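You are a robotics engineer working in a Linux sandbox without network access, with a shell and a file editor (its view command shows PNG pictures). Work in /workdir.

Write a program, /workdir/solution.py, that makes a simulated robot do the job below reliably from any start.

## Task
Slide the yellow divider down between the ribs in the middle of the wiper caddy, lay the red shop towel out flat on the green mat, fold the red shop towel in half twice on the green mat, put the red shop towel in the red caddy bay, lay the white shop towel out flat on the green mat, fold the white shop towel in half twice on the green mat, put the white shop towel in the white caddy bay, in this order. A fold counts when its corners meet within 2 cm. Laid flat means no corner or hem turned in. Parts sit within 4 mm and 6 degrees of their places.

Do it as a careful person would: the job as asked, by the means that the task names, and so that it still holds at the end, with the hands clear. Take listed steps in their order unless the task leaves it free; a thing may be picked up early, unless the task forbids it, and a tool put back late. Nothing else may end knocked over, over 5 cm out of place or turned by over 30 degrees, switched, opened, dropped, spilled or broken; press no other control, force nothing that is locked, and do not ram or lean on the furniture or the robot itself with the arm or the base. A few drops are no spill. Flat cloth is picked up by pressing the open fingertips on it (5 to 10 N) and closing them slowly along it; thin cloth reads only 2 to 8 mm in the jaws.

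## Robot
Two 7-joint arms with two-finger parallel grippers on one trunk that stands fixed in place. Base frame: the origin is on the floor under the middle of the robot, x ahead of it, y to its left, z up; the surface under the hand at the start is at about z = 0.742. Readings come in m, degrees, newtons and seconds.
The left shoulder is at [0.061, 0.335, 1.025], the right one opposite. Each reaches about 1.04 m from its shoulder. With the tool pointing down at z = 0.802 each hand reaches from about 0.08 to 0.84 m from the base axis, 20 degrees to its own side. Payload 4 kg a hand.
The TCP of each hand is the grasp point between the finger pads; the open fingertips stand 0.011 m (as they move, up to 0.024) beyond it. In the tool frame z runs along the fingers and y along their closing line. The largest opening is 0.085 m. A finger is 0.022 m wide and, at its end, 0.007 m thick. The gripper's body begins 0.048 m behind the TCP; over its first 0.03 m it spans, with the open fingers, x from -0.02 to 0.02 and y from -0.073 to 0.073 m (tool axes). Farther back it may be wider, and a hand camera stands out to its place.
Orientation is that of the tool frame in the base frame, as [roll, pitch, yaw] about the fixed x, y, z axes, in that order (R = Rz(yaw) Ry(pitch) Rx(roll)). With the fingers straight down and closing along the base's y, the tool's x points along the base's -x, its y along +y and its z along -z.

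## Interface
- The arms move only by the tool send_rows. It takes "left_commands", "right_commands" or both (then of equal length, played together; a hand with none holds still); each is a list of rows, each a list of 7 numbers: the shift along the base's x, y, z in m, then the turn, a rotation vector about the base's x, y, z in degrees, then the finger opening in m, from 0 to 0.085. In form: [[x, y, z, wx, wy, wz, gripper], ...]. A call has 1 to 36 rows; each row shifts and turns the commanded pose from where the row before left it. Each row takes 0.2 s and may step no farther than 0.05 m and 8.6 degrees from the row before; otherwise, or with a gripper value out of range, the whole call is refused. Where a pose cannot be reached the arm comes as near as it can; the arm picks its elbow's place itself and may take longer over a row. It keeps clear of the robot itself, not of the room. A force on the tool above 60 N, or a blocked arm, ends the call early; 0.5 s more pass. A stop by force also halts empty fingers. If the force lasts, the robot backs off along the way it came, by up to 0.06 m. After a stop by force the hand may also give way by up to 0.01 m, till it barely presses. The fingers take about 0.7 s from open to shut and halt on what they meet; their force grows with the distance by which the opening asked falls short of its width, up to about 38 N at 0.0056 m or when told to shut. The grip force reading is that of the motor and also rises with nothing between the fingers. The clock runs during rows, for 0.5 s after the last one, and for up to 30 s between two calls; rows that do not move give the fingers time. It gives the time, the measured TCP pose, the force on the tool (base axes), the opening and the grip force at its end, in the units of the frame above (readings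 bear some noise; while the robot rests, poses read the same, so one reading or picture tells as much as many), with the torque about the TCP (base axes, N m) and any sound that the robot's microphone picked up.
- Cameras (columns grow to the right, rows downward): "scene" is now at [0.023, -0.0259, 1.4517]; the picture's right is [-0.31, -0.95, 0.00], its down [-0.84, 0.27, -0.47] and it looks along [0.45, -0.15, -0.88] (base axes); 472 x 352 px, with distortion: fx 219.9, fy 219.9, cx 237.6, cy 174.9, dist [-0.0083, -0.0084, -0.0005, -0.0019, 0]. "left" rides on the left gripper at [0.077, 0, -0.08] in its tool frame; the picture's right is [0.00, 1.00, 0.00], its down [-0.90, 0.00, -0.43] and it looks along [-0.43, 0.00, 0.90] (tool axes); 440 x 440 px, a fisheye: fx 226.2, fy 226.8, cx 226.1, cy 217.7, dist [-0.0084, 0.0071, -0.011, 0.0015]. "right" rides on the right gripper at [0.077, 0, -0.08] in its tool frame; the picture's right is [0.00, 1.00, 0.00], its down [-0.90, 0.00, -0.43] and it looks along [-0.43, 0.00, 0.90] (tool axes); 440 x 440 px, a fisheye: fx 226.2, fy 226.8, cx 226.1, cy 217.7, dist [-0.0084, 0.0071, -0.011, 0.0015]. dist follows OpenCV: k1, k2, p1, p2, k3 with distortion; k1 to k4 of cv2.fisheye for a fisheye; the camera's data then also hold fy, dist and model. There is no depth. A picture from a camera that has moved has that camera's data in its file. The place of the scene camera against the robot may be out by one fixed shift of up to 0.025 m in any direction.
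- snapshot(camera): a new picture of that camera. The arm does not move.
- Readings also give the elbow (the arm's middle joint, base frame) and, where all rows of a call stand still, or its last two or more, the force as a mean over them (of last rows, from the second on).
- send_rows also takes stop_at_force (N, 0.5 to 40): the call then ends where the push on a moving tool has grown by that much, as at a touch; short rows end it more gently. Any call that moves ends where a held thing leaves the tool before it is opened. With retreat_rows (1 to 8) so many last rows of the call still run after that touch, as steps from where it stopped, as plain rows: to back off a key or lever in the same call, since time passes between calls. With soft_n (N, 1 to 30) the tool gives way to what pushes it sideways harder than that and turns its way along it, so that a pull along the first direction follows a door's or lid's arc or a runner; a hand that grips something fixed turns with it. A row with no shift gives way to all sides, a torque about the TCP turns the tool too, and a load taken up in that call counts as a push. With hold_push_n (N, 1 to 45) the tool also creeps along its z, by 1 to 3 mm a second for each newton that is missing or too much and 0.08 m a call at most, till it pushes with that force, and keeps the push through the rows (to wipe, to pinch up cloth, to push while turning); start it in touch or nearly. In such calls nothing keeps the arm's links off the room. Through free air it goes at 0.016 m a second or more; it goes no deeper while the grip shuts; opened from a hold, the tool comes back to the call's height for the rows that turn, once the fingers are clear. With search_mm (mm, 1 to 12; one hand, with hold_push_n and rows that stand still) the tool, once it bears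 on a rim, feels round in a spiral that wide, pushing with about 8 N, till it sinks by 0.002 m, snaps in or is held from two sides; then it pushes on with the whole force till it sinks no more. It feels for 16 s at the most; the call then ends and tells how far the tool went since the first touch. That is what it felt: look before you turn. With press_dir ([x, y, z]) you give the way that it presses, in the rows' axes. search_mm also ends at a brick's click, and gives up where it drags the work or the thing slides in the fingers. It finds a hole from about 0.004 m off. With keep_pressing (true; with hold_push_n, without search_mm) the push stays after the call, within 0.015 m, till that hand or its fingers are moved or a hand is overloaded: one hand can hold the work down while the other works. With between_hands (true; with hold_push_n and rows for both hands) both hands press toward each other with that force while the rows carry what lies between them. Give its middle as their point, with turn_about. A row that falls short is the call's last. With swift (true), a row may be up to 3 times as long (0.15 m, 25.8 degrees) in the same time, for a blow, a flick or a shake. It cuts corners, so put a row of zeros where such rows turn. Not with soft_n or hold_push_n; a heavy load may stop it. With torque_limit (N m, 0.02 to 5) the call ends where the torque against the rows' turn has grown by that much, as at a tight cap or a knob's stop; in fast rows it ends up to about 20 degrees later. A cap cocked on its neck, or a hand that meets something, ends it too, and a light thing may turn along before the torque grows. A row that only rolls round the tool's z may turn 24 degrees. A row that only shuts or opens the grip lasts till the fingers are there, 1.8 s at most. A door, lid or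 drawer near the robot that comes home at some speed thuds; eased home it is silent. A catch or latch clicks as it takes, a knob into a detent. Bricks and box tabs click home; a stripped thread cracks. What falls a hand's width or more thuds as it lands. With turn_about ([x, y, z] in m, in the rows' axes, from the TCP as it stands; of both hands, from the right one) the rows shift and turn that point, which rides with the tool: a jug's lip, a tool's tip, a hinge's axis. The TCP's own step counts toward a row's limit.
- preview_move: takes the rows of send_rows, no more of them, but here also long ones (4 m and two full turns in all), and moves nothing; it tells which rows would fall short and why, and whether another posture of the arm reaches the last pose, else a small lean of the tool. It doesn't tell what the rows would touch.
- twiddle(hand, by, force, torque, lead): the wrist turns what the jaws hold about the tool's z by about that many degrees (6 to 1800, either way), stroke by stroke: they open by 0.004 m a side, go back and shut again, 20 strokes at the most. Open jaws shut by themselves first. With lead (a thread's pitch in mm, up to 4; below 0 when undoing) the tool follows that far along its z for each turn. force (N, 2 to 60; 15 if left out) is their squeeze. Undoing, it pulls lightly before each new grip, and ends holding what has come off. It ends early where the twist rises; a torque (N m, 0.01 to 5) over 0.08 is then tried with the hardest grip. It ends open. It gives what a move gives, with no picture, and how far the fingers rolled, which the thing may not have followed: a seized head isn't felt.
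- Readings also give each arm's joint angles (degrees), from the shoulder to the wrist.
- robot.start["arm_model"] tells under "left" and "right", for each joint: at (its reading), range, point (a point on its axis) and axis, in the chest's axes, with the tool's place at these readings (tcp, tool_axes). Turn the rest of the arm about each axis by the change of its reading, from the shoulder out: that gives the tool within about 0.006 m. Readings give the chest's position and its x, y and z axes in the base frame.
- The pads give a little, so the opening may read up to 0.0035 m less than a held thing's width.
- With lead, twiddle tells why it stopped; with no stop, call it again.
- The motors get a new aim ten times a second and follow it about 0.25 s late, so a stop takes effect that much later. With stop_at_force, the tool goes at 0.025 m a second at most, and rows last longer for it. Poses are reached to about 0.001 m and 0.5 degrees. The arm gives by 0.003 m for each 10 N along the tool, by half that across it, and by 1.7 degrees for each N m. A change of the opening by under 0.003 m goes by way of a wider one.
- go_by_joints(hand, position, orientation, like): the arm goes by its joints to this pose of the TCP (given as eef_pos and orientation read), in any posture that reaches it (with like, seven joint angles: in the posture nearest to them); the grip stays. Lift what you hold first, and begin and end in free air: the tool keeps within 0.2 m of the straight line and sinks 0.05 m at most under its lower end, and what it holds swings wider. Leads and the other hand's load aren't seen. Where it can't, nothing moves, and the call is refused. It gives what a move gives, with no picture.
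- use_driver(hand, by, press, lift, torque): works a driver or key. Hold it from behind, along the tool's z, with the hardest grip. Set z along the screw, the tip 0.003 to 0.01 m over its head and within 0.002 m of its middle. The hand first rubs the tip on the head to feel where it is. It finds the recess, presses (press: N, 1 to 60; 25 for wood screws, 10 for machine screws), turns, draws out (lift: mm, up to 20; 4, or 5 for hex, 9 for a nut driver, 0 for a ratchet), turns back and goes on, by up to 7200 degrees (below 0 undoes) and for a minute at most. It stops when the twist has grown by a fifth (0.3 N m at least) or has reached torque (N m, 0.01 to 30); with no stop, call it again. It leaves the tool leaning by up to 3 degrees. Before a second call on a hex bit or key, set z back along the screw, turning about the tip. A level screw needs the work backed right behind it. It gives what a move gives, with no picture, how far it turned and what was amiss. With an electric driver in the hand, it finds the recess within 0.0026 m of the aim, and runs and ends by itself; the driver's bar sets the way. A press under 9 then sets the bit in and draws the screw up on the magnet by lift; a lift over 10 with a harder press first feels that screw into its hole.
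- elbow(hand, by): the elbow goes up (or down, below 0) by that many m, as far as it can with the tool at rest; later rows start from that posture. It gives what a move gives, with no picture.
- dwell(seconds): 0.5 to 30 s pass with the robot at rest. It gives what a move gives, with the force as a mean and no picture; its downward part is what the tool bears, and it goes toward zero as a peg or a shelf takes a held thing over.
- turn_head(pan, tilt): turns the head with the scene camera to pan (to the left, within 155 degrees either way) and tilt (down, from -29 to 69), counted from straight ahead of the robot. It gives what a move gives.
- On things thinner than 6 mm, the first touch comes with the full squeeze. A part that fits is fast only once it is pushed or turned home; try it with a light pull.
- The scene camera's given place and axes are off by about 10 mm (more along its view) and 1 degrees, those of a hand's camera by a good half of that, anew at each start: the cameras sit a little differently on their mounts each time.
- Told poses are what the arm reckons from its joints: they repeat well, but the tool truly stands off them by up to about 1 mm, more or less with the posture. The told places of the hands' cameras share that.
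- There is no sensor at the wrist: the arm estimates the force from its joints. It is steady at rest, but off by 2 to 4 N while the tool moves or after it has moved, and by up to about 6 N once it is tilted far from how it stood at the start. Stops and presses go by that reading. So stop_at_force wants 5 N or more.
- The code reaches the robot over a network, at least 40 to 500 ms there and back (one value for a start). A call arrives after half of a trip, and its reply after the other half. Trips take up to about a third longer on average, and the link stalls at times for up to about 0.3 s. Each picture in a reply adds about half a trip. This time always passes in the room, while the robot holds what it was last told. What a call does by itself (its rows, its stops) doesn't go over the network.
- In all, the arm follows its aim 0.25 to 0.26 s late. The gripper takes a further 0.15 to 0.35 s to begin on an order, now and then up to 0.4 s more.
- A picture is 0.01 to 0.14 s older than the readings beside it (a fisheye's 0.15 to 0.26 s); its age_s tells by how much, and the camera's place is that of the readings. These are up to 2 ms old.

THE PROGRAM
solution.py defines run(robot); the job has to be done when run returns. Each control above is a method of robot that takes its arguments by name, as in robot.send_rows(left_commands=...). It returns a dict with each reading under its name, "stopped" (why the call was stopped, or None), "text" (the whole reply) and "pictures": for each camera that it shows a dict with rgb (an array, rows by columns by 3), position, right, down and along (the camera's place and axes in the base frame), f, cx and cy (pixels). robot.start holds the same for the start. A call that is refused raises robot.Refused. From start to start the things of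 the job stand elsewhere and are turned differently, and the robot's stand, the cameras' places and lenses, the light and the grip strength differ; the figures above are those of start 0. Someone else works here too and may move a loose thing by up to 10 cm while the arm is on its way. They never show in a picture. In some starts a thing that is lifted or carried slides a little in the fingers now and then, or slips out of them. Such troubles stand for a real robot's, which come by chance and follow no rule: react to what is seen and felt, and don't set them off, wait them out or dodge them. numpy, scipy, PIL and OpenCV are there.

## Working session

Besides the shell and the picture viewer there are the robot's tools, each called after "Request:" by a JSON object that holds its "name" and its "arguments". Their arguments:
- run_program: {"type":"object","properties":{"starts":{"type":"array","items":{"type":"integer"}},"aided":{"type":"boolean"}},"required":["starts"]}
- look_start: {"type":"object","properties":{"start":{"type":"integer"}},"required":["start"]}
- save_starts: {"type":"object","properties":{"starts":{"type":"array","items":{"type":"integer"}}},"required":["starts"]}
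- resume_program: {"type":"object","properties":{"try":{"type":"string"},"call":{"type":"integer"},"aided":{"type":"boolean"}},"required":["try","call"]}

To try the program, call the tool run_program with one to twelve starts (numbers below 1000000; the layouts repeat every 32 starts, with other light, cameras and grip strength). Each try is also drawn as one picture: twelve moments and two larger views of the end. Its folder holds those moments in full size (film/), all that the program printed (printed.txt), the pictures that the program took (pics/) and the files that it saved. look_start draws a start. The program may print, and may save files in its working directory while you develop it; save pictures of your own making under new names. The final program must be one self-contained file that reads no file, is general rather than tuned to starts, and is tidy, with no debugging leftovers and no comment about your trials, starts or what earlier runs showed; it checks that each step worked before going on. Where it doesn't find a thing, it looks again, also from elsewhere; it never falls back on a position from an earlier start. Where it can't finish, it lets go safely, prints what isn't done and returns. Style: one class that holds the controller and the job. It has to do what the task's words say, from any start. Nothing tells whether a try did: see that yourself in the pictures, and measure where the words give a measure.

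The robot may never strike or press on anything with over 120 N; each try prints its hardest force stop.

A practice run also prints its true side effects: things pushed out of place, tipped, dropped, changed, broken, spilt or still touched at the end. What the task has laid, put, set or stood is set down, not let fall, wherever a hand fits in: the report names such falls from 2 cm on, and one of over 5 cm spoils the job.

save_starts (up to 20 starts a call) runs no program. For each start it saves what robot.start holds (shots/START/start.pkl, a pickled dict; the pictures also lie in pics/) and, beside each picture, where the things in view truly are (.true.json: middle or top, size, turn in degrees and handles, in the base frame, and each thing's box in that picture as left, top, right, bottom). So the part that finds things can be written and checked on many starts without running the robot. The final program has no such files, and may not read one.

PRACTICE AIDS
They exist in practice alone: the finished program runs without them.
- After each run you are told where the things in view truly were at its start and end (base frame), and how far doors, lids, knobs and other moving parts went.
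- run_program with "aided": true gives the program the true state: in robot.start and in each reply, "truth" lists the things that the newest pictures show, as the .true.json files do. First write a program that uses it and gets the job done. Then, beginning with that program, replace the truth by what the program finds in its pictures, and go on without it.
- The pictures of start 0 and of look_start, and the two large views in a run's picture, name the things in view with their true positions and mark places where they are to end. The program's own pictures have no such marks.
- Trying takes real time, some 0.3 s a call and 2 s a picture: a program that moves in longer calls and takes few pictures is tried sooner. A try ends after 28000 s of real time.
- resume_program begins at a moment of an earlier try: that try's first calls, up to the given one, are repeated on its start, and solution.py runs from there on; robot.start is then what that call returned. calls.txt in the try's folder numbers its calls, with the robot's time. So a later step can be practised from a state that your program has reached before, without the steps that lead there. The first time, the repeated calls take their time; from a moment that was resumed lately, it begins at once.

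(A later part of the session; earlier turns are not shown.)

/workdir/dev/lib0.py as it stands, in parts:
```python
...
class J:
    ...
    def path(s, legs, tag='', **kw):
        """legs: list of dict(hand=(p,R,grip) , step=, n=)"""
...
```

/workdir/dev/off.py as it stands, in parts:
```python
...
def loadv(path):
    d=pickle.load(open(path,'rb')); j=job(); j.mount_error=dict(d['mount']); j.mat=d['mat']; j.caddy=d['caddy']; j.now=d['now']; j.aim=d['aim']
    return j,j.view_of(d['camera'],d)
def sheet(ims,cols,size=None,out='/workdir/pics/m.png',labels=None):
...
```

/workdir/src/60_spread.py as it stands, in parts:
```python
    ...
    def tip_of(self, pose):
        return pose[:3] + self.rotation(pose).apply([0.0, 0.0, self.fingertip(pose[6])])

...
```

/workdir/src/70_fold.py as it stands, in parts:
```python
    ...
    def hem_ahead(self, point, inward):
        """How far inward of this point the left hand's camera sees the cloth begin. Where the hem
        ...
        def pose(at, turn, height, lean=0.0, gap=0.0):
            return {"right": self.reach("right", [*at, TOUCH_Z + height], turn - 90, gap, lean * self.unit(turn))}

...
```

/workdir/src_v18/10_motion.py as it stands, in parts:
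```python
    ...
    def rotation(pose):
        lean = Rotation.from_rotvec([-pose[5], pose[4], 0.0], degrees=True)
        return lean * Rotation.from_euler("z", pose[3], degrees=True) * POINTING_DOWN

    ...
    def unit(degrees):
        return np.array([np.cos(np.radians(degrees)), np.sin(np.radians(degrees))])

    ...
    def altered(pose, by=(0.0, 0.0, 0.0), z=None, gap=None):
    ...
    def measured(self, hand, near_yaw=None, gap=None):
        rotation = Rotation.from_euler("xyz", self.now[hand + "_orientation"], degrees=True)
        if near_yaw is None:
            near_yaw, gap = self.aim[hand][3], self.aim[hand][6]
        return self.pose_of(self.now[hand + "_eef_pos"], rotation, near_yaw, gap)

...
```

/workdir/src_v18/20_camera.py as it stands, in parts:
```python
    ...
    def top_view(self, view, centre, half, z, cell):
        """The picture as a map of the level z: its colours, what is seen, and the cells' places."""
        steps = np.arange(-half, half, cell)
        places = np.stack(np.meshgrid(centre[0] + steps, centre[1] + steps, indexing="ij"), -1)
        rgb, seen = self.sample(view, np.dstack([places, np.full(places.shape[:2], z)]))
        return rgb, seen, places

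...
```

```bash
cd /workdir && for v in 12 13 14 15 16; do echo "=== v$v"; [ -d src_v$v ] && awk '/def fold_again/,/# ---/' src_v$v/70_fold.py | head -40; done; grep -n "def scoop" -A16 src_v16/*.py | cut -d- -f3- | head -30
```

```text
=== v12
    def fold_again(self, colour, outline):
        """Halves the strip into a square whose new crease faces the caddy. A flat lower layer would
        slip under the pinch at the hems, so the other hand first raises a ridge that runs up to it."""
        far_left, near_left, near_right, far_right = self.corners_of(outline)
        crease = self.on_mat(np.clip(0.537 - self.mat[0], -0.08, 0.08), np.clip(-0.11 - self.mat[1], -0.13, 0.045))
        lying = self.nearest_turn(self.bearing(far_left + near_left - far_right - near_right) + 90, 180.0)
        hem = (far_left + far_right) / 2
        grasps = self.line_grasps(outline, (hem + 0.14 * self.unit(lying), hem), lying, SECOND_FOLD)
        self.set_on(colour, outline, grasps)
        self.attempt({"right": grasps["right"], "rows": 4}, hold_push_n=8, press_dir=DOWN, keep_pressing=True)
        self.squeeze({"left": grasps["left"]}, 10.0)
        span = self.spacing_of(self.aim)
        nearer = (np.sqrt(span ** 2 - RIDGE ** 2) - span) * self.unit(lying)
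        self.carry({"left": self.altered(self.aim["left"], by=[*nearer, RIDGE]), "step": 0.01}, {"rows": 1})
        self.squeeze({"right": grasps["right"]}, 12.0)
        return self.locate_towel(colour, self.halve(lying, crease, self.mat[2] + 180, SECOND_FOLD), 0.22)

    # ------------------------------------------------------------------ stowing
=== v13
    def fold_again(self, colour, outline):
        """Halves the strip into a square whose new crease faces the caddy. A flat lower layer would
        slip under the pinch at the hems, so a pull at the old crease first makes both layers buckle there."""
        crease = self.on_mat(np.clip(0.537 - self.mat[0], -0.08, 0.08), np.clip(-0.11 - self.mat[1], -0.13, 0.045))
        middle, _, lying = self.box_of(outline, 180.0)
        inward = self.unit(lying)
        hem = middle - self.depth_in(outline, middle) * inward
        hem -= self.depth_in(outline, hem) * inward
        grasps = self.line_grasps(outline, (hem + 0.14 * inward, hem), lying, SECOND_FOLD)
        self.set_on(colour, outline, {"left": grasps["left"]}, {"right": self.altered(grasps["right"], by=[0.0, 0.0, 0.05], gap=HEM_GAP)})
        self.squeeze(["left"], 10.0)
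        before = self.hem_marks(colour, hem, lying)
        for step in ([*(0.009 * inward), 0.006], 0.005 * inward, 0.005 * inward, 0.005 * inward):
            self.carry({"left": self.altered(self.aim["left"], by=step), "step": 0.005}, {"rows": 1})
            marks = self.hem_marks(colour, hem, lying)
            drawn = before[:2] - marks[:2]
            if drawn.sum() > DRAWN_IN:
                break
        hem += (marks[2] + HEM_INSET) * inward + (drawn[1] - drawn[0]) / 2 * self.unit(lying + 90)
        grasp = self.touching("right", hem, [lying - 360], HEM_GAP, -SECOND_FOLD["leans"][1])
        self.move({"right": self.altered(grasp, by=[0.0, 0.0, 0.03])}, {"right": self.altered(grasp, by=[0.0, 0.0, 0.012])},
                  {"right": grasp, "step": 0.006})
        self.squeeze(["right"], HEM_PUSH)
        return self.locate_towel(colour, self.halve(lying, crease, self.mat[2] + 180, SECOND_FOLD), 0.22)

    # ------------------------------------------------------------------ stowing
=== v14
    def fold_again(self, colour, outline):
        """Halves the strip into a square whose new crease faces the caddy. A flat lower layer would
        slip under the pinch at the hems, so a pull at the old crease first makes both layers buckle there."""
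        crease = self.on_mat(np.clip(0.537 - self.mat[0], -0.08, 0.08), np.clip(-0.132 - self.mat[1], -0.152, 0.023))
        ends = self.middle_line(outline)
        hem, lying = ends[1], self.nearest_turn(self.bearing(ends[0] - ends[1]), 180.0)
        grasps = self.line_grasps(outline, ends, lying, SECOND_FOLD)
        hover = self.altered(grasps["right"], by=[0.0, 0.0, 0.05], gap=HEM_GAP)
        self.set_on(colour, outline, {"left": grasps["left"]}, {"right": hover})
        self.squeeze(["left"], 10.0)
        self.carry(*({"left": self.altered(self.aim["left"], by=[*(pull * self.unit(lying)), 0.006]), "step": 0.005}
                     for pull in (0.009, HEM_PULL)), {"rows": 1})
        for last in (False, True):
            hem, span = self.hems_from_above(colour, hem, lying)
            lying = self.nearest_turn(self.bearing(self.tip_of(self.aim["left"])[:2] - hem), 180.0)
            grasp = self.touching("right", hem + HEM_INSET * self.unit(lying), [lying - 360], HEM_GAP, -SECOND_FOLD["leans"][1])
            self.move({"right": self.altered(grasp, by=[0.0, 0.0, 0.03])}, {"right": self.altered(grasp, by=[0.0, 0.0, 0.012])},
                      {"right": grasp, "step": 0.006})
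            self.squeeze(["right"], HEM_PUSH)
            if last or self.gap("right") < JAMMED:
                break
            self.let_go({**self.raised(["right"], 0.004, 0.03), "rows": 2}, {"right": hover, "step": 0.02})
        deeper = (TOWEL_SIDE - span + HEM_GAP - SECOND_FOLD["gap"]) / 2
        return self.locate_towel(colour, self.halve(lying, crease, self.mat[2] + 180, SECOND_FOLD, deeper), 0.22)

    # ------------------------------------------------------------------ stowing
=== v15
    def fold_again(self, colour, outline):
        """Halves the strip into a square whose new crease faces the caddy."""
        crease = self.on_mat(np.clip(0.537 - self.mat[0], -0.08, 0.08), np.clip(-0.132 - self.mat[1], -0.152, 0.023))
        ends, across = self.middle_line(outline)
        lying = self.nearest_turn(self.bearing(ends[0] - ends[1]), 180.0)
        deeper = self.pinch_layers(colour, outline, self.line_grasps(outline, ends, (CREASE_INSET, HEM_INSET)[::self.hem_side], SECOND_FOLD))
        place = self.halve(lying + STRAIGHTEN * (across - lying), crease, self.mat[2] + 180, 1, SECOND_FOLD, deeper)
        return self.locate_towel(colour, place, 0.22)

    # ------------------------------------------------------------------ stowing
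=== v16
    def fold_again(self, colour, outline):
        """Halves the strip into a square whose new crease faces the caddy. At the hems the hand leans
        so far that only the corners of its fingers bear on the lower layer; the upper one rides on that."""
        ends, across = self.middle_line(outline)
        lying = self.nearest_turn(self.bearing(ends[0] - ends[1]), 180.0)
        hold = dict(SECOND_FOLD, leans=SECOND_FOLD["leans"][::-self.hem_side])
        self.pinch(colour, outline, self.line_grasps(outline, ends, (CREASE_INSET, HEM_INSET)[::self.hem_side], hold))
        crease = self.on_mat(np.clip(0.525 - self.mat[0], -0.08, 0.08), np.clip(-0.165 - self.mat[1], -0.152, 0.023))
        place = self.halve(lying + STRAIGHTEN * (across - lying), crease, self.mat[2] + 180, 1, hold)
        return self.locate_towel(colour, place, 0.22)

    # ------------------------------------------------------------------ stowing
src_v16/60_spread.py:86:    def scoop(self, hand, colour, outline, edge, way, width, beyond, lean, push, drift):
        """Takes all layers at an edge that faces `way`: the inner finger holds them down, and the
        outer one scrapes over the mat from `beyond` the edge and curls them up."""
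        out = self.unit(way)
        for _ in range(2):
            edge = edge + self.depth_in(outline, edge) * out
        yaw = self.nearest_turn(way + 90, 100 * SIDE[hand], 180)
        grasp = self.touching(hand, edge - (width / 2 - beyond) * out, [yaw], width, tilt=lean * out)
        self.pinch(colour, outline, {hand: grasp}, push, -drift * (width / 2 - 0.003) * out)

    def holds_cloth(self, hand):
        return self.aim[hand][6] == 0.0 and self.gap(hand) > 0.0008

    def raised(self, hands, height, gap=None):
        return {hand: self.altered(self.aim[hand], by=[0.0, 0.0, height], gap=gap) for hand in hands}

    def carry(self, *legs):
```

```bash
cd /workdir && for v in 6 8 9 10 11; do echo "=== v$v"; [ -f src_v$v/70_fold.py ] && awk '/def fold_again/,/# ---/' src_v$v/70_fold.py | head -24 | cut -c1-170; done; grep -l "scoop" src_v*/70_fold.py; for r in runs/09[01]_*; do echo "== $r"; grep -h 'PHASE F\|PHASE pinched\|PHASE stowed\|PHASE taken\|VAR' $r/log.txt | sed 's/.*PHASE //' | cut -c1-150; done
```

```text
=== v6
    def fold_again(self, colour, outline):
        """Takes the strip by its right end and turns that over onto the left end."""
        still, _, near, corner = self.corners_of(outline)
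        way = self.bearing(still - corner)
        heading, out = self.unit(way), self.unit(way - 90)
        self.frame = still, way
        edge = corner + END_ASIDE * self.unit(self.bearing(near - corner))
        edge -= self.depth_in(outline, edge) * heading
        grasp = self.touching("right", edge + (END_GAP / 2 - END_BEYOND) * heading, [way - 270], END_GAP,
                              tilt=-END_LEAN * heading)
        self.pinch(colour, outline, {"right": grasp}, END_PUSH, END_DRIFT * (END_GAP / 2 - 0.003) * heading)
        self.phase('pinched')
        start = self.tip_of(self.aim["right"])[:2]
        end = still + ((edge - corner) @ out + END_AIM[1]) * out + (END_AIM[0] + END_BEYOND - END_GAP) * heading

        def pose(share, height, tilt, gap=0.0, farther=0.0):
            at = start + share * (end - start) + farther * heading
            return {"right": self.reach("right", [*at, TOUCH_Z + height], way - 270, gap, tilt * END_TILT * heading)}

        self.carry({**pose(0.04, 0.025, 0), "step": 0.01}, {**pose(0.2, 0.7 * END_APEX, 0), "step": 0.015}, {"rows": 1})
        self.phase('top')
        self.carry({**pose(0.45, END_APEX, 0.15), "step": 0.015}, {**pose(0.62, 0.9 * END_APEX, 0.5), "step": 0.015}, {**pose(0.85, 0.55 * END_APEX, 0.85), "step": 0.015}
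                   {**pose(1.0, 0.012, 1.0), "step": 0.01})
        self.phase('laid')
=== v8
    def fold_again(self, colour, outline):
        """Halves the strip into a square whose new crease faces the caddy."""
        far_left, _, _, far_right = self.corners_of(outline)
        crease = self.on_mat(np.clip(0.537 - self.mat[0], -0.08, 0.08), np.clip(-0.11 - self.mat[1], -0.13, 0.045))
        hem = (far_left + far_right) / 2
        ends = hem + TOWEL_SIDE / 2 * self.unit(self.bearing(far_left - far_right) + 90), hem
        place = self.halve(colour, outline, ends, crease, self.mat[2] + 180, **SECOND_FOLD)
        return self.locate_towel(colour, place, 0.22)

    # ------------------------------------------------------------------ stowing
=== v9
    def fold_again(self, colour, outline):
        """Halves the strip into a square whose new crease faces the caddy."""
        far_left, near_left, near_right, far_right = self.corners_of(outline)
        crease = self.on_mat(np.clip(0.537 - self.mat[0], -0.08, 0.08), np.clip(-0.11 - self.mat[1], -0.13, 0.045))
        lying = self.nearest_turn(self.bearing(far_left + near_left - far_right - near_right) + 90, 180.0)
        hem = (far_left + far_right) / 2 + F2_OFFSET * self.unit(lying - 90)
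        fold = (near_left + near_right) / 2 + F2_OFFSET * self.unit(lying - 90)
        self.scoop("left", colour, outline, fold, lying, **CREASE_SCOOP)
        tip = self.tip_of(self.aim["left"])
        self.carry({"left": self.reach("left", [*tip[:2], TOUCH_Z + 0.003], lying - 90, 0.0, F2_LEANS[0] * self.unit(lying))})
        self.scoop("right", colour, outline, hem, lying - 180, **HEM_SCOOP)
        place = self.halve(lying, crease, self.mat[2] + 180, -180.0, F2_LEANS, F2_DROP)
        return self.locate_towel(colour, place, 0.22)

    # ------------------------------------------------------------------ stowing
=== v10
    def fold_again(self, colour, outline):
        """Halves the strip into a square whose new crease faces the caddy. A pinch leaves a flat
        lower layer behind, so the left hand first lifts the fold, which rucks both layers up."""
        far_left, near_left, near_right, far_right = self.corners_of(outline)
        crease = self.on_mat(np.clip(0.537 - self.mat[0], -0.08, 0.08), np.clip(-0.11 - self.mat[1], -0.13, 0.045))
        lying = self.nearest_turn(self.bearing(far_left + near_left - far_right - near_right) + 90, 180.0)
        inward = self.unit(lying)
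        fold = (near_left + near_right) / 2 + F2_OFFSET[0] * self.unit(lying - 90)
        hem = (far_left + far_right) / 2 + F2_OFFSET[1] * self.unit(lying - 90)
        fold += (self.depth_in(outline, fold) - CREASE_INSET) * inward

        def at_hem(height=0.0):
            grasp = self.touching("right", hem + HEM_INSET * inward, [lying - 360], F2_GAP)
            return {"right": self.altered(grasp, by=[0.0, 0.0, height])}

        self.set_on(colour, outline, {"left": self.touching("left", fold, [lying - 180], F2_GAP, -F2_LEANS[0])}, at_hem(0.06))
        self.squeeze(["left"], 8.0)
        self.carry({"left": self.altered(self.aim["left"], by=[*(RIDGE[1] * inward), RIDGE[0]]), "step": 0.012}, {"rows": 1})
        hem = self.hem_seen(colour, hem, inward)
        self.move({**at_hem(0.012), "step": 0.02}, {**at_hem(), "step": 0.006})
        self.squeeze(["right"], F2_PUSH)
        place = self.halve(lying, crease, self.mat[2] + 180, -270.0, F2_LEANS, (TOWEL_SIDE - F2_GAP) / 2)
        return self.locate_towel(colour, place, 0.22)

=== v11
    def fold_again(self, colour, outline):
        """Halves the strip into a square by laying its right end on its left one."""
        still, _, near, corner = self.corners_of(outline)
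        way = self.bearing(still - corner)
        heading, out = self.unit(way), self.unit(way - 90)
        edges = {"left": near + END_INSETS[0] * out, "right": corner - END_INSETS[1] * out}
        yaws, splay = {"left": way - 90, "right": way - 270}, {"left": -END_SPLAY, "right": 0.0}
        grasps = {hand: self.touching(hand, edge + (END_GAP / 2 - END_BEYOND - self.depth_in(outline, edge)) * heading,
                                      [yaws[hand]], END_GAP, splay[hand], -END_LEAN * heading)
                  for hand, edge in edges.items()}
        self.pinch(colour, outline, grasps, END_PUSH, END_DRIFT * (END_GAP / 2 - 0.003) * heading)
        start = {hand: self.tip_of(self.aim[hand])[:2] for hand in HANDS}
        short = (END_AIM + END_BEYOND - END_GAP) * heading - END_INSETS[1] * out - start["right"]

        def poses(share, height, tilt, gap=0.0, farther=0.0, roll=0.004):
            return {hand: self.reach(hand, [*(start[hand] + share * (still + short) + farther * heading),
                                            TOUCH_Z + height + roll * (hand == "left")],
                                     yaws[hand], gap, tilt * END_TILT * heading + splay[hand] * out) for hand in HANDS}

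        self.carry({**poses(0.04, 0.025, 0.0), "step": 0.01}, {**poses(0.2, 0.7 * END_APEX, 0.0), "step": 0.015},
                   {**poses(0.45, END_APEX, 0.0), "step": 0.015}, {"rows": 2})
        still = self.corner_near(colour, still, way)
        self.carry({**poses(0.62, 0.85 * END_APEX, 0.5), "step": 0.015}, {**poses(0.85, 0.45 * END_APEX, 0.9), "step": 0.015},
                   {**poses(1.0, 0.01, 1.0, roll=0.012), "step": 0.01})
src_v11/70_fold.py
src_v9/70_fold.py
== runs/090_start0
   VAR {'SET': {'HEM_INSET': 0.008, 'TWO_LAYERS': (0.001, 0.0052), 'SECOND_FOLD': {'gap': 0.043, 'leans': (27.0, 6.0), 'turns': (-180.0, -360.0), 'tau
F1 max 13 x [ -2   4   3  -5] y [-146 -151 144 154] z [  1   1   1   1] at [443 -113] top 0.755 0.52 gap 85.1 85.1
pinched max 270 x [  2   5  -2  -4] y [-128 -134 126 136] z [  1   1   1   1] at [446 -114] top 0.762 0.43 gap 2.1 2.1
F2 max 27 x [  9  12  -5 -15] y [ -7   1   1   5] z [  1   1   1   1] at [478  22] top 0.767 0.27 gap 85.1 85.1
== runs/090_start1
   VAR {'SET': {'HEM_INSET': 0.022}, 'STRAIGHTEN': 1.0}
F1 max 10 x [ -2   4   0  -2] y [-148 -149 144 153] z [  2   1   1   2] at [442 -62] top 0.755 0.52 gap 85.1 85.1
pinched max 282 x [  3  15   2 -20] y [-130 -142 140 132] z [  2   1   1   1] at [453 -62] top 0.766 0.46 gap 2.0 2.3
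pinched max 262 x [  1  16   3 -21] y [-117 -132 130 119] z [  1   1   1   1] at [456 -60] top 0.779 0.41 gap 2.3 2.3
pinched max 234 x [  0  17   5 -22] y [-102 -118 116 103] z [  1   1   1   1] at [453 -61] top 0.79 0.37 gap 2.6 2.3
F2 max 48 x [  4  22   0 -26] y [-12   6  10  -4] z [  0   1   1   1] at [478  28] top 0.772 0.28 gap 85.1 85.1
== runs/090_start14
   VAR {'SET': {'HEM_INSET': 0.022}, 'STRAIGHTEN': 1.0}
F1 max 17 x [ -3   8  -3  -3] y [-144 -154 140 158] z [  1   1   1   1] at [444  -4] top 0.756 0.53 gap 85.3 85.3
pinched max 274 x [ -8   5   4  -1] y [-122 -140 129 134] z [  1   1   1   1] at [444  -1] top 0.764 0.44 gap 2.5 1.5
F2 max 27 x [ -8   7   4  -3] y [-16   6   4   6] z [  1   1   1   2] at [460  18] top 0.771 0.25 gap 85.3 84.8
== runs/090_start15
   VAR {'SET': {'HEM_INSET': 0.032}, 'STRAIGHTEN': 1.0}
F1 max 10 x [ -5   0   2   3] y [-148 -151 144 154] z [  1   1   1   2] at [445 -105] top 0.757 0.52 gap 85.3 84.8
pinched max 286 x [ -7   2   6  -2] y [-132 -146 140 136] z [  1   1   1   2] at [448 -104] top 0.776 0.44 gap 2.0 1.5
pinched max 266 x [ -6   4   8  -7] y [-117 -135 131 122] z [  1   2   1   2] at [448 -103] top 0.775 0.42 gap 2.4 2.4
F2 max 35 x [  4  15  -1 -19] y [-10   4  10  -5] z [  0   1   1   1] at [464  30] top 0.767 0.29 gap 85.3 85.3
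== runs/090_start18
   VAR {'SET': {'HEM_INSET': 0.008, 'TWO_LAYERS': (0.001, 0.0052), 'SECOND_FOLD': {'gap': 0.043, 'leans': (27.0, 6.0), 'turns': (-180.0, -360.0), 'tau
F1 max 9 x [  0   4   0  -4] y [-148 -150 144 152] z [  2   1   1   1] at [443 -170] top 0.757 0.51 gap 84.8 85.1
pinched max 273 x [  2   4  -1  -6] y [-134 -136 132 138] z [  1   1   1   1] at [443 -172] top 0.783 0.43 gap 2.9 1.6
F2 max 17 x [  0   9  -1  -8] y [ -8   4   2   2] z [  1   1   1   1] at [466 -14] top 0.775 0.28 gap 85.1 85.1
== runs/090_start2
   VAR {'SET': {'HEM_INSET': 0.032}, 'STRAIGHTEN': 1.0}
F1 max 6 x [ -4   1   3   1] y [-150 -147 145 151] z [  2   1   1   2] at [442 -34] top 0.755 0.52 gap 84.8 85.1
pinched max 275 x [ -2   2   3  -2] y [-133 -139 136 135] z [  1   1   1   2] at [446 -34] top 0.783 0.44 gap 1.6 1.6
pinched max 264 x [ -9   2  12  -4] y [-120 -133 131 123] z [  1   1   1   1] at [456 -35] top 0.773 0.42 gap 2.3 2.3
pinched max 237 x [ -5   8   6 -10] y [-103 -121 116 107] z [  1   1   1   1] at [450 -35] top 0.788 0.4 gap 2.9 2.3
F2 max 34 x [ -1  15   3 -17] y [-11   7   9  -5] z [  1   1   1   1] at [457  29] top 0.762 0.29 gap 85.1 85.1
== runs/090_start21
   VAR {'SET': {'HEM_INSET': 0.022}, 'STRAIGHTEN': 2.0}
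== runs/090_start23
   VAR {'SET': {'HEM_INSET': 0.032}, 'STRAIGHTEN': 2.0}
F1 max 11 x [ -1   2   3  -4] y [-148 -152 146 154] z [  1   1   1   1] at [443 -162] top 0.755 0.52 gap 85.3 85.3
pinched max 276 x [  4   4  -2  -6] y [-133 -137 130 139] z [  1   1   1   1] at [456 -162] top 0.761 0.44 gap 2.8 2.0
F2 max 31 x [  6  12   1 -19] y [ -6   1   3   1] z [  1   2   1   1] at [468 -14] top 0.762 0.28 gap 85.3 85.3
== runs/090_start3
   VAR {'SET': {'HEM_INSET': 0.008, 'TWO_LAYERS': (0.001, 0.0052), 'SECOND_FOLD': {'gap': 0.043, 'leans': (27.0, 6.0), 'turns': (-180.0, -360.0), 'tau
F1 max 12 x [ -5   5   1  -2] y [-148 -150 142 154] z [  2   1   1   1] at [444 -36] top 0.755 0.53 gap 85.3 85.3
pinched max 262 x [ -9  -6   7   7] y [-128 -127 121 134] z [  2   1   1   1] at [443 -32] top 0.771 0.43 gap 2.0 1.6
F2 max 20 x [ -5   1   7  -4] y [-12   8  -2   6] z [  1   1   2   2] at [471  18] top 0.77 0.26 gap 85.3 85.3
== runs/090_start6
   VAR {'SET': {'HEM_INSET': 0.022}, 'STRAIGHTEN': 2.0}
== runs/090_start7
   VAR {'SET': {'HEM_INSET': 0.032}, 'STRAIGHTEN': 2.0}
F1 max 11 x [ -4   6  -1  -2] y [-146 -150 144 152] z [  1   1   1   1] at [443 -64] top 0.755 0.52 gap 85.1 84.7
pinched max 270 x [ -4   6  -1  -0] y [-128 -135 129 135] z [  1   1   1   2] at [443 -64] top 0.774 0.43 gap 2.3 1.9
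pinched max 237 x [ -4   6   0  -2] y [-113 -120 116 117] z [  1   1   1   2] at [440 -63] top 0.783 0.38 gap 3.0 2.3
F2 max 53 x [ 10  28 -16 -22] y [-18  -8  12  14] z [  1   1   1   2] at [472  10] top 0.782 0.27 gap 85.1 85.1
== runs/090_start9
   VAR {'SET': {'HEM_INSET': 0.008, 'TWO_LAYERS': (0.001, 0.0052), 'SECOND_FOLD': {'gap': 0.043, 'leans': (27.0, 6.0), 'turns': (-180.0, -360.0), 'tau
F1 max 5 x [ -1  -2   2   0] y [-150 -150 150 149] z [  3   2   1   5] at [440 -32] top 0.755 0.51 gap 85.2 85.2
pinched max 269 x [  1  -2   0   1] y [-130 -135 132 134] z [  2   1   1   6] at [447 -34] top 0.768 0.44 gap 1.9 1.9
F2 max 20 x [  1  -0  -0  -0] y [-13   4   7   3] z [  1   1   1   7] at [476  18] top 0.772 0.26 gap 85.2 85.2
== runs/091_start0
   VAR {'SECOND_SHIFT': 0.0}
F1 max 13 x [ -5  -4  11  -2] y [-152 -147 150 150] z [  6   4   1   1] at [443 -110] top 0.753 0.51 gap 85.1 85.1
pinched max 271 x [ -4  -2   7  -0] y [-135 -135 133 136] z [  4   3   1   2] at [441 -111] top 0.768 0.44 gap 2.1 1.8
F2 max 17 x [  1   8  -2  -8] y [ -7   4   2   0] z [  1   1   1   2] at [452 -10] top 0.772 0.28 gap 85.1 85.1
taken max 16 x [  1   8  -2  -7] y [ -6   4   2  -1] z [  1   1   1   2] at [453 -10] top 0.788 0.24 gap 85.1 2.4
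stowed max 45 x [ 10   6  12 -28] y [ -0   5   7 -11] z [  3   3   6   3] at [562 -407] top 0.785 0.28 gap 85.1 85.1
== runs/091_start1
   VAR {'SECOND_SHIFT': 0.003}
F1 max 5 x [ -2   1   3  -2] y [-150 -150 150 152] z [  1   1   1   2] at [440 -62] top 0.755 0.52 gap 85.1 85.1
pinched max 271 x [  0   4   0  -4] y [-134 -135 133 136] z [  1   1   1   2] at [439 -61] top 0.781 0.42 gap 2.0 1.7
F2 max 20 x [ -0  10  -2  -8] y [ -7   5   4  -1] z [  1   1   1   2] at [454 -11] top 0.782 0.28 gap 85.1 84.8
taken max 20 x [  0  10  -2  -8] y [ -6   6   4  -3] z [  1   1   1   2] at [454  -9] top 0.776 0.25 gap 85.1 2.3
stowed max 22 x [  0   8   2 -10] y [  2   3   5  -9] z [  3   3   3   3] at [544 -360] top 0.774 0.26 gap 85.1 84.8
== runs/091_start14
   VAR {'SECOND_SHIFT': 0.0}
F1 max 17 x [ -4  -2   6   0] y [-157 -140 153 145] z [  1   1   2   2] at [442 -21] top 0.757 0.53 gap 85.3 85.3
pinched max 266 x [ -7  -2   5   3] y [-133 -123 133 123] z [  1   1   1   2] at [441 -22] top 0.768 0.44 gap 1.5 1.5
F2 max 240 x [-96  56 130 -92] y [ -7  14  42 -50] z [  3   1   3   2] at [536  17] top 0.776 0.36 gap 85.3 85.3
== runs/091_start15
   VAR {'SECOND_SHIFT': 0.003}
F1 max 6 x [ -4  -3   6   0] y [-151 -148 149 151] z [  3   1   1   2] at [442 -111] top 0.754 0.52 gap 84.8 85.3
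pinched max 272 x [ -4  -1   4   1] y [-134 -135 131 137] z [  2   1   1   1] at [441 -110] top 0.766 0.44 gap 2.4 1.5
F2 max 21 x [ -4  10   0  -6] y [-10   4   4   2] z [  1   1   1   1] at [453 -12] top 0.771 0.26 gap 84.8 85.3
taken max 21 x [ -4  10   0  -6] y [-10   5   3   2] z [  1   1   1   1] at [452 -15] top 0.789 0.23 gap 84.8 2.4
stowed max 29 x [-10  -2  17  -5] y [ -5  -2   6   2] z [  3   4   4   4] at [606 -409] top 0.774 0.27 gap 84.8 85.3
== runs/091_start18
   VAR {'SECOND_SHIFT': 0.0}
== runs/091_start2
   VAR {'SECOND_SHIFT': 0.0}
== runs/091_start21
   VAR {'SECOND_SHIFT': 0.003}
F1 max 10 x [ -0   0   2  -2] y [-149 -148 150 148] z [  4  14   2   1] at [600 -59] top 0.756 0.52 gap 85.2 85.2
== runs/091_start23
   VAR {'SECOND_SHIFT': 0.0}
F1 max 12 x [-12  -9   9  11] y [-142 -152 145 148] z [  6   1   1   3] at [451 -155] top 0.758 0.52 gap 85.3 85.3
pinched max 269 x [ -8  -8   6  10] y [-128 -136 130 132] z [  5   1   1   2] at [448 -156] top 0.772 0.46 gap 2.4 2.0
F2 max 18 x [  2   5  -4  -2] y [-10   7   7  -4] z [  1   1   1   4] at [456 -15] top 0.777 0.28 gap 85.3 85.3
taken max 16 x [  2   4  -4  -2] y [ -8   8   7  -6] z [  1   1   1   4] at [456 -10] top 0.78 0.25 gap 85.3 2.0
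stowed max 21 x [  4  -5 -10  10] y [  0   4   0  -6] z [  3   3   3   6] at [521 -472] top 0.781 0.27 gap 85.3 85.3
== runs/091_start3
   VAR {'SECOND_SHIFT': 0.003}
F1 max 34 x [-16  16   1  -0] y [-145 -155 142 157] z [  1   1   1   1] at [440 -46] top 0.756 0.53 gap 85.3 85.3
pinched max 287 x [-38  19  12   8] y [-120 -150 134 136] z [  1   1   1   1] at [453 -42] top 0.765 0.47 gap 1.6 2.4
F2 max 130 x [-74  54  14   7] y [-24   1  11  11] z [  1   1   2   3] at [499  -9] top 0.765 0.34 gap 85.3 85.3
== runs/091_start5
   VAR {'SECOND_SHIFT': 0.003}
F1 max 4 x [ -3  -1   1   2] y [-150 -146 150 146] z [  1   1   1   2] at [441 -46] top 0.756 0.52 gap 85.3 85.3
pinched max 264 x [ -1  -1   1   2] y [-132 -128 132 129] z [  1   1   1   2] at [441 -45] top 0.762 0.43 gap 2.0 2.0
F2 max 20 x [-10  -7   8   9] y [ -4  -0   4  -0] z [  6   6   5   6] at [457 -10] top 0.761 0.28 gap 85.3 84.7
taken max 19 x [-10  -6   6   8] y [  0   4   2  -6] z [  5   5   5   5] at [450 -12] top 0.773 0.23 gap 85.3 2.4
stowed max 21 x [ -3   2  -2   4] y [  8  10  -6 -12] z [  8   8   5   6] at [378 -322] top 0.765 0.27 gap 85.3 85.3
== runs/091_start7
   VAR {'SECOND_SHIFT': 0.0}
F1 max 12 x [ -4   8   0  -4] y [-147 -151 145 154] z [  1   1   1   1] at [446 -66] top 0.757 0.51 gap 85.1 85.1
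pinched max 269 x [ -4   8   0  -4] y [-128 -135 130 134] z [  1   1   1   2] at [442 -66] top 0.775 0.42 gap 2.3 1.9
F2 max 17 x [ -5   6   7  -7] y [ -8   4   4   2] z [  1   1   2   3] at [458 -12] top 0.77 0.27 gap 85.1 85.1
taken max 19 x [ -5   7   8 -10] y [ -7   5   4  -1] z [  1   1   2   2] at [458  -6] top 0.786 0.24 gap 85.1 1.9
stowed max 54 x [-10  18  18 -26] y [-14  15  11 -12] z [  3  21  13   3] at [654 -342] top 0.787 0.29 gap 85.1 84.7
== runs/091_start9
   VAR {'SECOND_SHIFT': 0.003}
F1 max 11 x [ -2   2   2  -3] y [-154 -144 151 148] z [  1   1   1   1] at [441 -49] top 0.755 0.52 gap 84.8 85.2
pinched max 266 x [ -4  -3   4   3] y [-134 -126 132 130] z [  1   1   1   1] at [451 -48] top 0.767 0.42 gap 1.9 1.9
F2 max 190 x [-100  68  86 -54] y [-10  -2  23 -10] z [  1   1   1   1] at [546   0] top 0.775 0.36 gap 85.2 85.2
```

```bash
cd /workdir && cat > /tmp/t.py <<'EOF'
import sys; sys.path.insert(0,'dev')
from off import *
ims=[];lab=[]
for r in ['090_start9','091_start5','091_start9','091_start14','091_start3','090_start3','090_start0','090_start18','091_start0','091_start1','091_start15','091_start23','091_start7']:
    fs=sorted(glob.glob('runs/'+r+'/v*left_still_there.pkl'))
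    for f in fs[::-1]:
        j,v=loadv(f); pose=j.aim['left']
        if pose[4]<-20: break
    else: continue
    j.shoot=lambda c:v
    g=j.altered(pose,by=j.rotation(pose).apply([0,0,0.06])); tip=j.tip_of(g)
    inward=j.unit(pose[3]); edge=tip[:2]-0.0098*inward
    h=j.hem_ahead(edge,inward); print(r,pose.round(3),round(h*1000,1))
    rgb,seen,pl=j.top_view(v,edge,0.05,0.744,0.00025)
    im=np.clip(rgb*1.1,0,255).astype(np.uint8).copy()
    for s in (-1,1):
        q=[((edge+s*w*j.unit(pose[3]+90)-pl[0,0])/0.00025).astype(int) for w in (0.0225,0.0295)]
        cv2.line(im,(int(q[0][1]),int(q[0][0])),(int(q[1][1]),int(q[1][0])),(255,255,0),1)
    ims.append(im[::-1,::-1][90:290]); lab.append(r)
sheet(ims,4,labels=lab)
EOF
python3 /tmp/t.py
```

```text
090_start9 [  0.436  -0.034   0.829  -2.564 -26.973   1.208   0.043] -15.0
091_start5 [  0.44   -0.046   0.829   2.84  -26.967  -1.338   0.045] -15.0
091_start9 [  0.442  -0.049   0.829   6.049 -26.85   -2.845   0.045] -15.0
091_start14 [  0.441  -0.024   0.829   3.955 -26.936  -1.862   0.045] -15.0
091_start3 [  0.439  -0.044   0.829   2.344 -26.977  -1.104   0.045] -15.0
090_start3 [  0.441  -0.036   0.829  -2.61  -26.972   1.23    0.043] -15.0
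090_start0 [  0.441  -0.111   0.829  -3.444 -26.951   1.622   0.043] -15.0
090_start18 [  0.442  -0.17    0.829  -2.411 -26.976   1.136   0.043] -15.0
091_start0 [  0.441  -0.112   0.829  -2.311 -26.978   1.089   0.045] -15.0
091_start1 [  0.437  -0.061   0.829  -2.338 -26.978   1.102   0.045] -15.0
091_start15 [  0.438  -0.108   0.829  -2.908 -26.965   1.37    0.045] -15.0
091_start23 [  0.445  -0.157   0.829  -4.067 -26.932   1.915   0.045] -15.0
091_start7 [  0.445  -0.066   0.829  -0.766 -26.998   0.361   0.045] -15.0
```

View /workdir/pics/m.png

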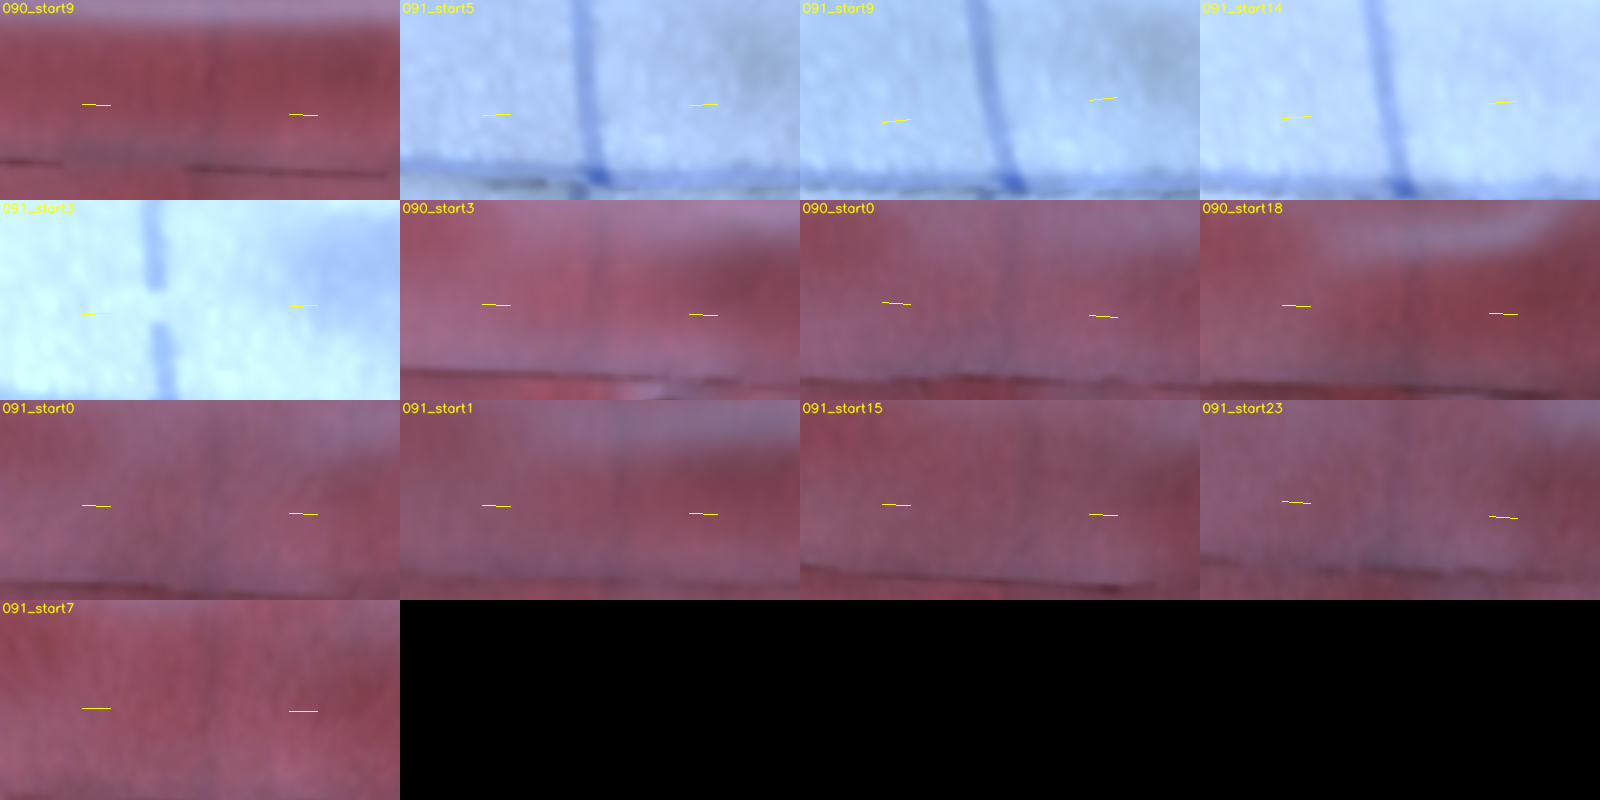

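```bash
cd /workdir && sed -i 's/by=j.rotation(pose).apply(\[0,0,0.06\]))/by=[0,0,-0.06])/' /tmp/t.py && python3 /tmp/t.py
```

```text
090_start9 [  0.436  -0.034   0.829  -2.564 -26.973   1.208   0.043] -4.5
091_start5 [  0.44   -0.046   0.829   2.84  -26.967  -1.338   0.045] -2.0
091_start9 [  0.442  -0.049   0.829   6.049 -26.85   -2.845   0.045] -3.5
091_start14 [  0.441  -0.024   0.829   3.955 -26.936  -1.862   0.045] -2.0
091_start3 [  0.439  -0.044   0.829   2.344 -26.977  -1.104   0.045] -5.0
090_start3 [  0.441  -0.036   0.829  -2.61  -26.972   1.23    0.043] -4.0
090_start0 [  0.441  -0.111   0.829  -3.444 -26.951   1.622   0.043] -6.0
090_start18 [  0.442  -0.17    0.829  -2.411 -26.976   1.136   0.043] -5.0
091_start0 [  0.441  -0.112   0.829  -2.311 -26.978   1.089   0.045] -4.5
091_start1 [  0.437  -0.061   0.829  -2.338 -26.978   1.102   0.045] -5.1
091_start15 [  0.438  -0.108   0.829  -2.908 -26.965   1.37    0.045] -5.0
091_start23 [  0.445  -0.157   0.829  -4.067 -26.932   1.915   0.045] -6.5
091_start7 [  0.445  -0.066   0.829  -0.766 -26.998   0.361   0.045] -4.0
```

View /workdir/pics/m.png

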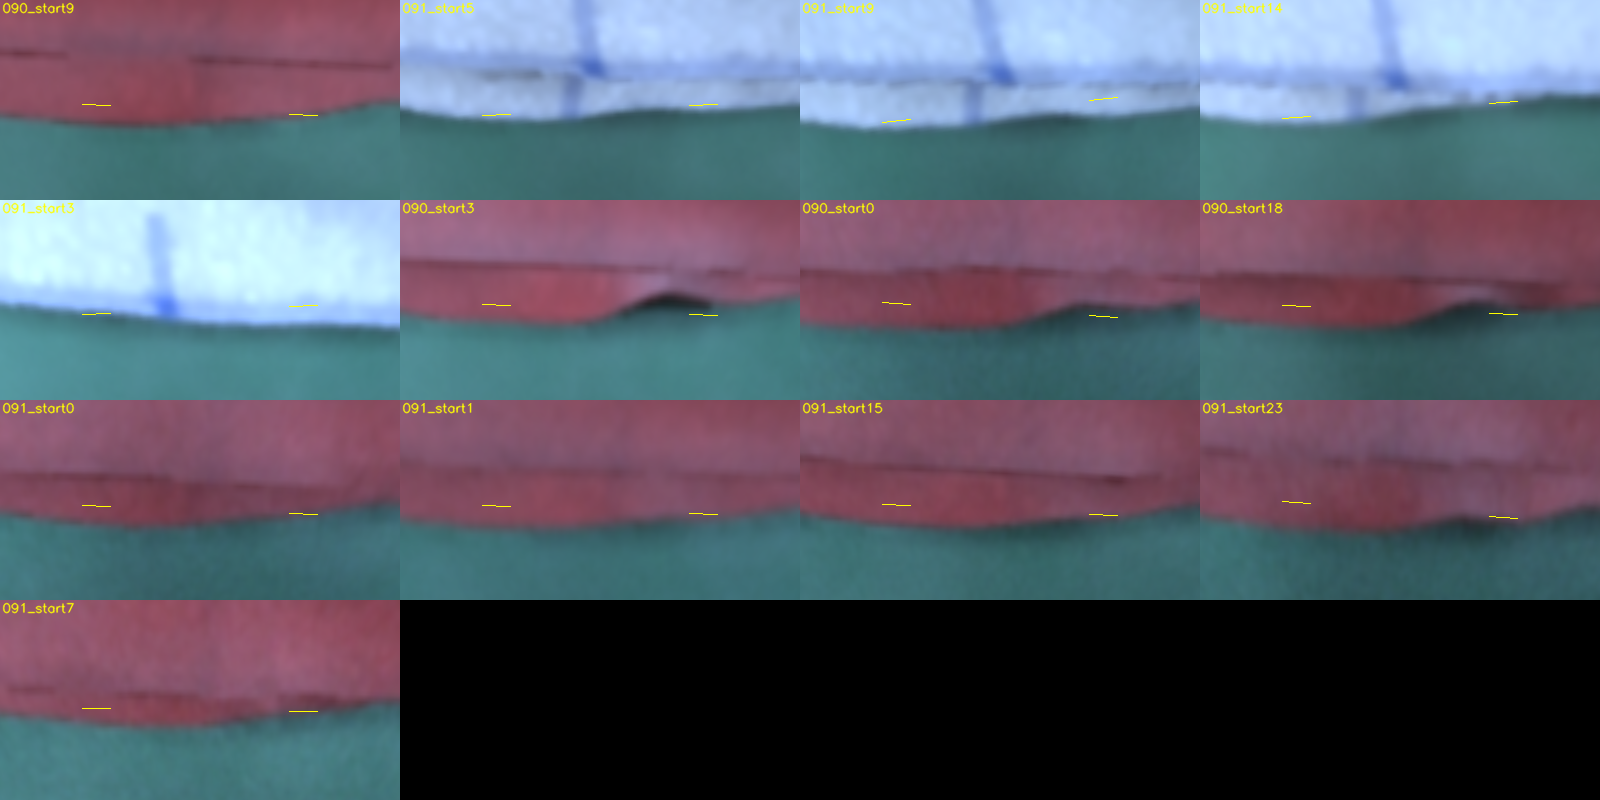

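```bash
cd /workdir && ls runs/091_start9/*.pkl | tail -8; cat > /tmp/t2.py <<'EOF'
import sys; sys.path.insert(0,'dev')
from off import *
ims=[];lab=[]
for r in ['091_start5','091_start9','091_start14','091_start0','091_start1','091_start7']:
    fs=sorted(glob.glob('runs/'+r+'/v*left_carry.pkl')+glob.glob('runs/'+r+'/v*left_note.pkl'))
    j,v=loadv(fs[0]); ims.append(v['rgb'][190:300,140:310]); lab.append(r+' pinched')
    print(r, j.measured('left').round(4), j.now['left_wrist_force'], j.now['left_finger_gap'])
    fs=sorted(glob.glob('runs/'+r+'/v*right_carry.pkl')+glob.glob('runs/'+r+'/v*right_note.pkl'))
    j,v=loadv(fs[1]); ims.append(v['rgb'][60:293,40:400]); lab.append('hang')
sheet(ims,4,size=420,labels=lab)
EOF
python3 /tmp/t2.py
```

```text
runs/091_start9/v0060_right_look.pkl
runs/091_start9/v0066_right_look.pkl
runs/091_start9/v0068_left_still_there.pkl
runs/091_start9/v0080_right_look.pkl
runs/091_start9/v0082_left_still_there.pkl
runs/091_start9/v0086_left_note.pkl
runs/091_start9/v0089_right_note.pkl
runs/091_start9/v0096_right_look.pkl
091_start5 [  0.4403  -0.0455   0.7708   2.9242 -27.1599  -1.4799   0.    ] [0.0, 1.3, 0.0] 0.002
091_start9 [  0.4438  -0.0477   0.7694   6.1274 -27.0743  -2.6278   0.    ] [0.7, 0.0, 0.0] 0.0019Traceback (most recent call last):
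  File "/tmp/t2.py", line 9, in <module>
    j,v=loadv(fs[1]); ims.append(v['rgb'][60:293,40:400]); lab.append('hang')
              ~~^^^
IndexError: list index out of range
```

View /workdir/pics/m.png

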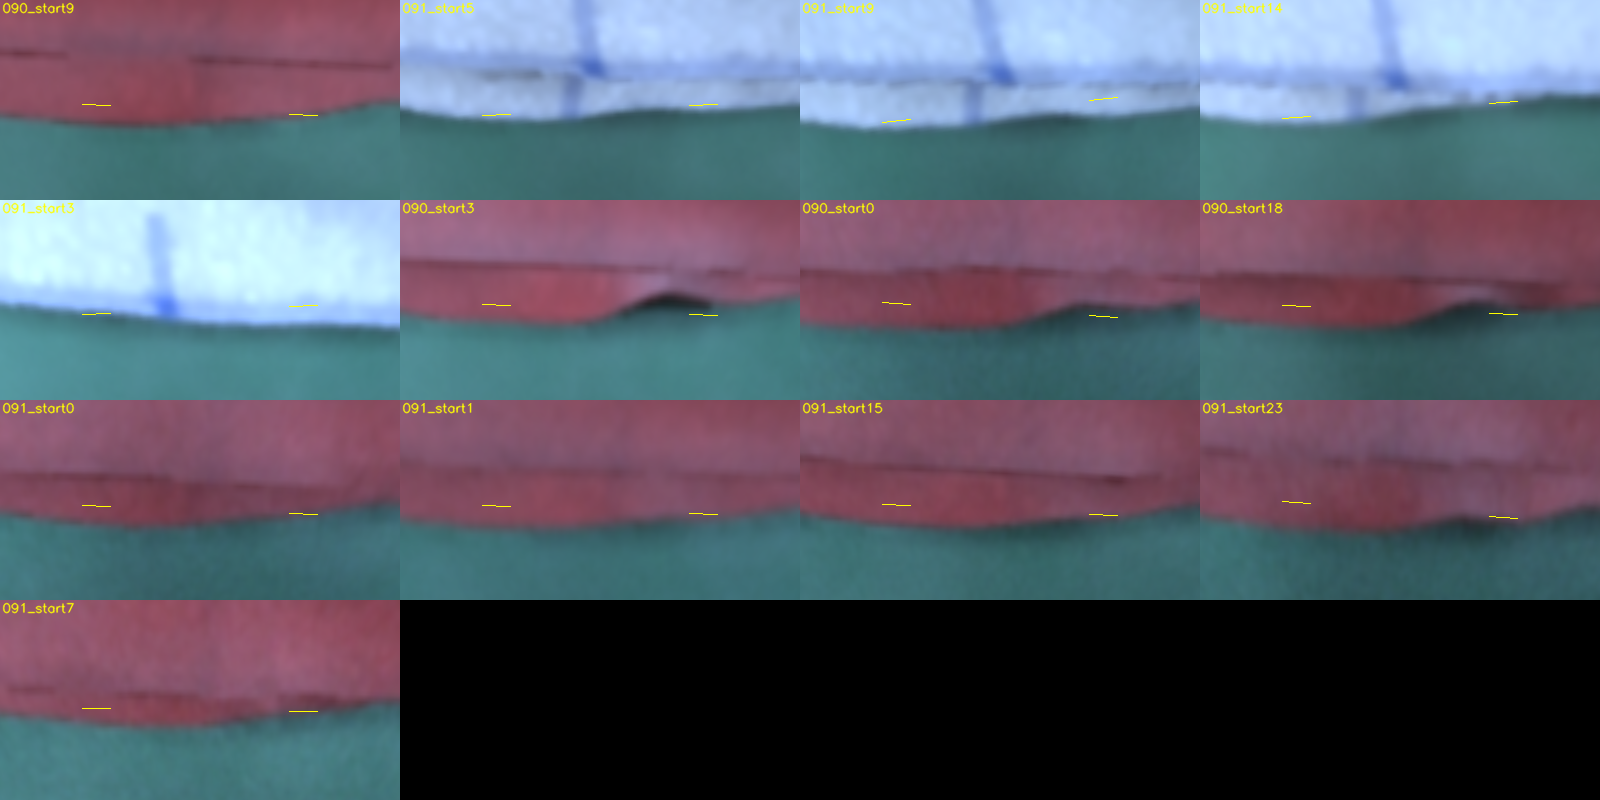

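```bash
cd /workdir && sed -i 's/loadv(fs\[1\])/loadv(fs[0])/' /tmp/t2.py && python3 /tmp/t2.py
```

```text
091_start5 [  0.4403  -0.0455   0.7708   2.9242 -27.1599  -1.4799   0.    ] [0.0, 1.3, 0.0] 0.002
091_start9 [  0.4438  -0.0477   0.7694   6.1274 -27.0743  -2.6278   0.    ] [0.7, 0.0, 0.0] 0.0019
091_start14 [  0.4413  -0.0225   0.7728   3.8759 -27.0443  -1.7396   0.    ] [-3.6, 0.9, -0.3] 0.0015
091_start0 [  0.4403  -0.111    0.7735  -2.4525 -26.6835   0.9574   0.    ] [-0.3, -0.5, -1.5] 0.0021
091_start1 [  0.4367  -0.0603   0.7711  -1.9475 -26.6783   1.0926   0.    ] [-0.3, -0.4, -0.5] 0.002
091_start7 [  0.4453  -0.0656   0.7706  -0.9734 -27.4915   0.7437   0.    ] [-0.2, -1.1, 0.2] 0.0023
```

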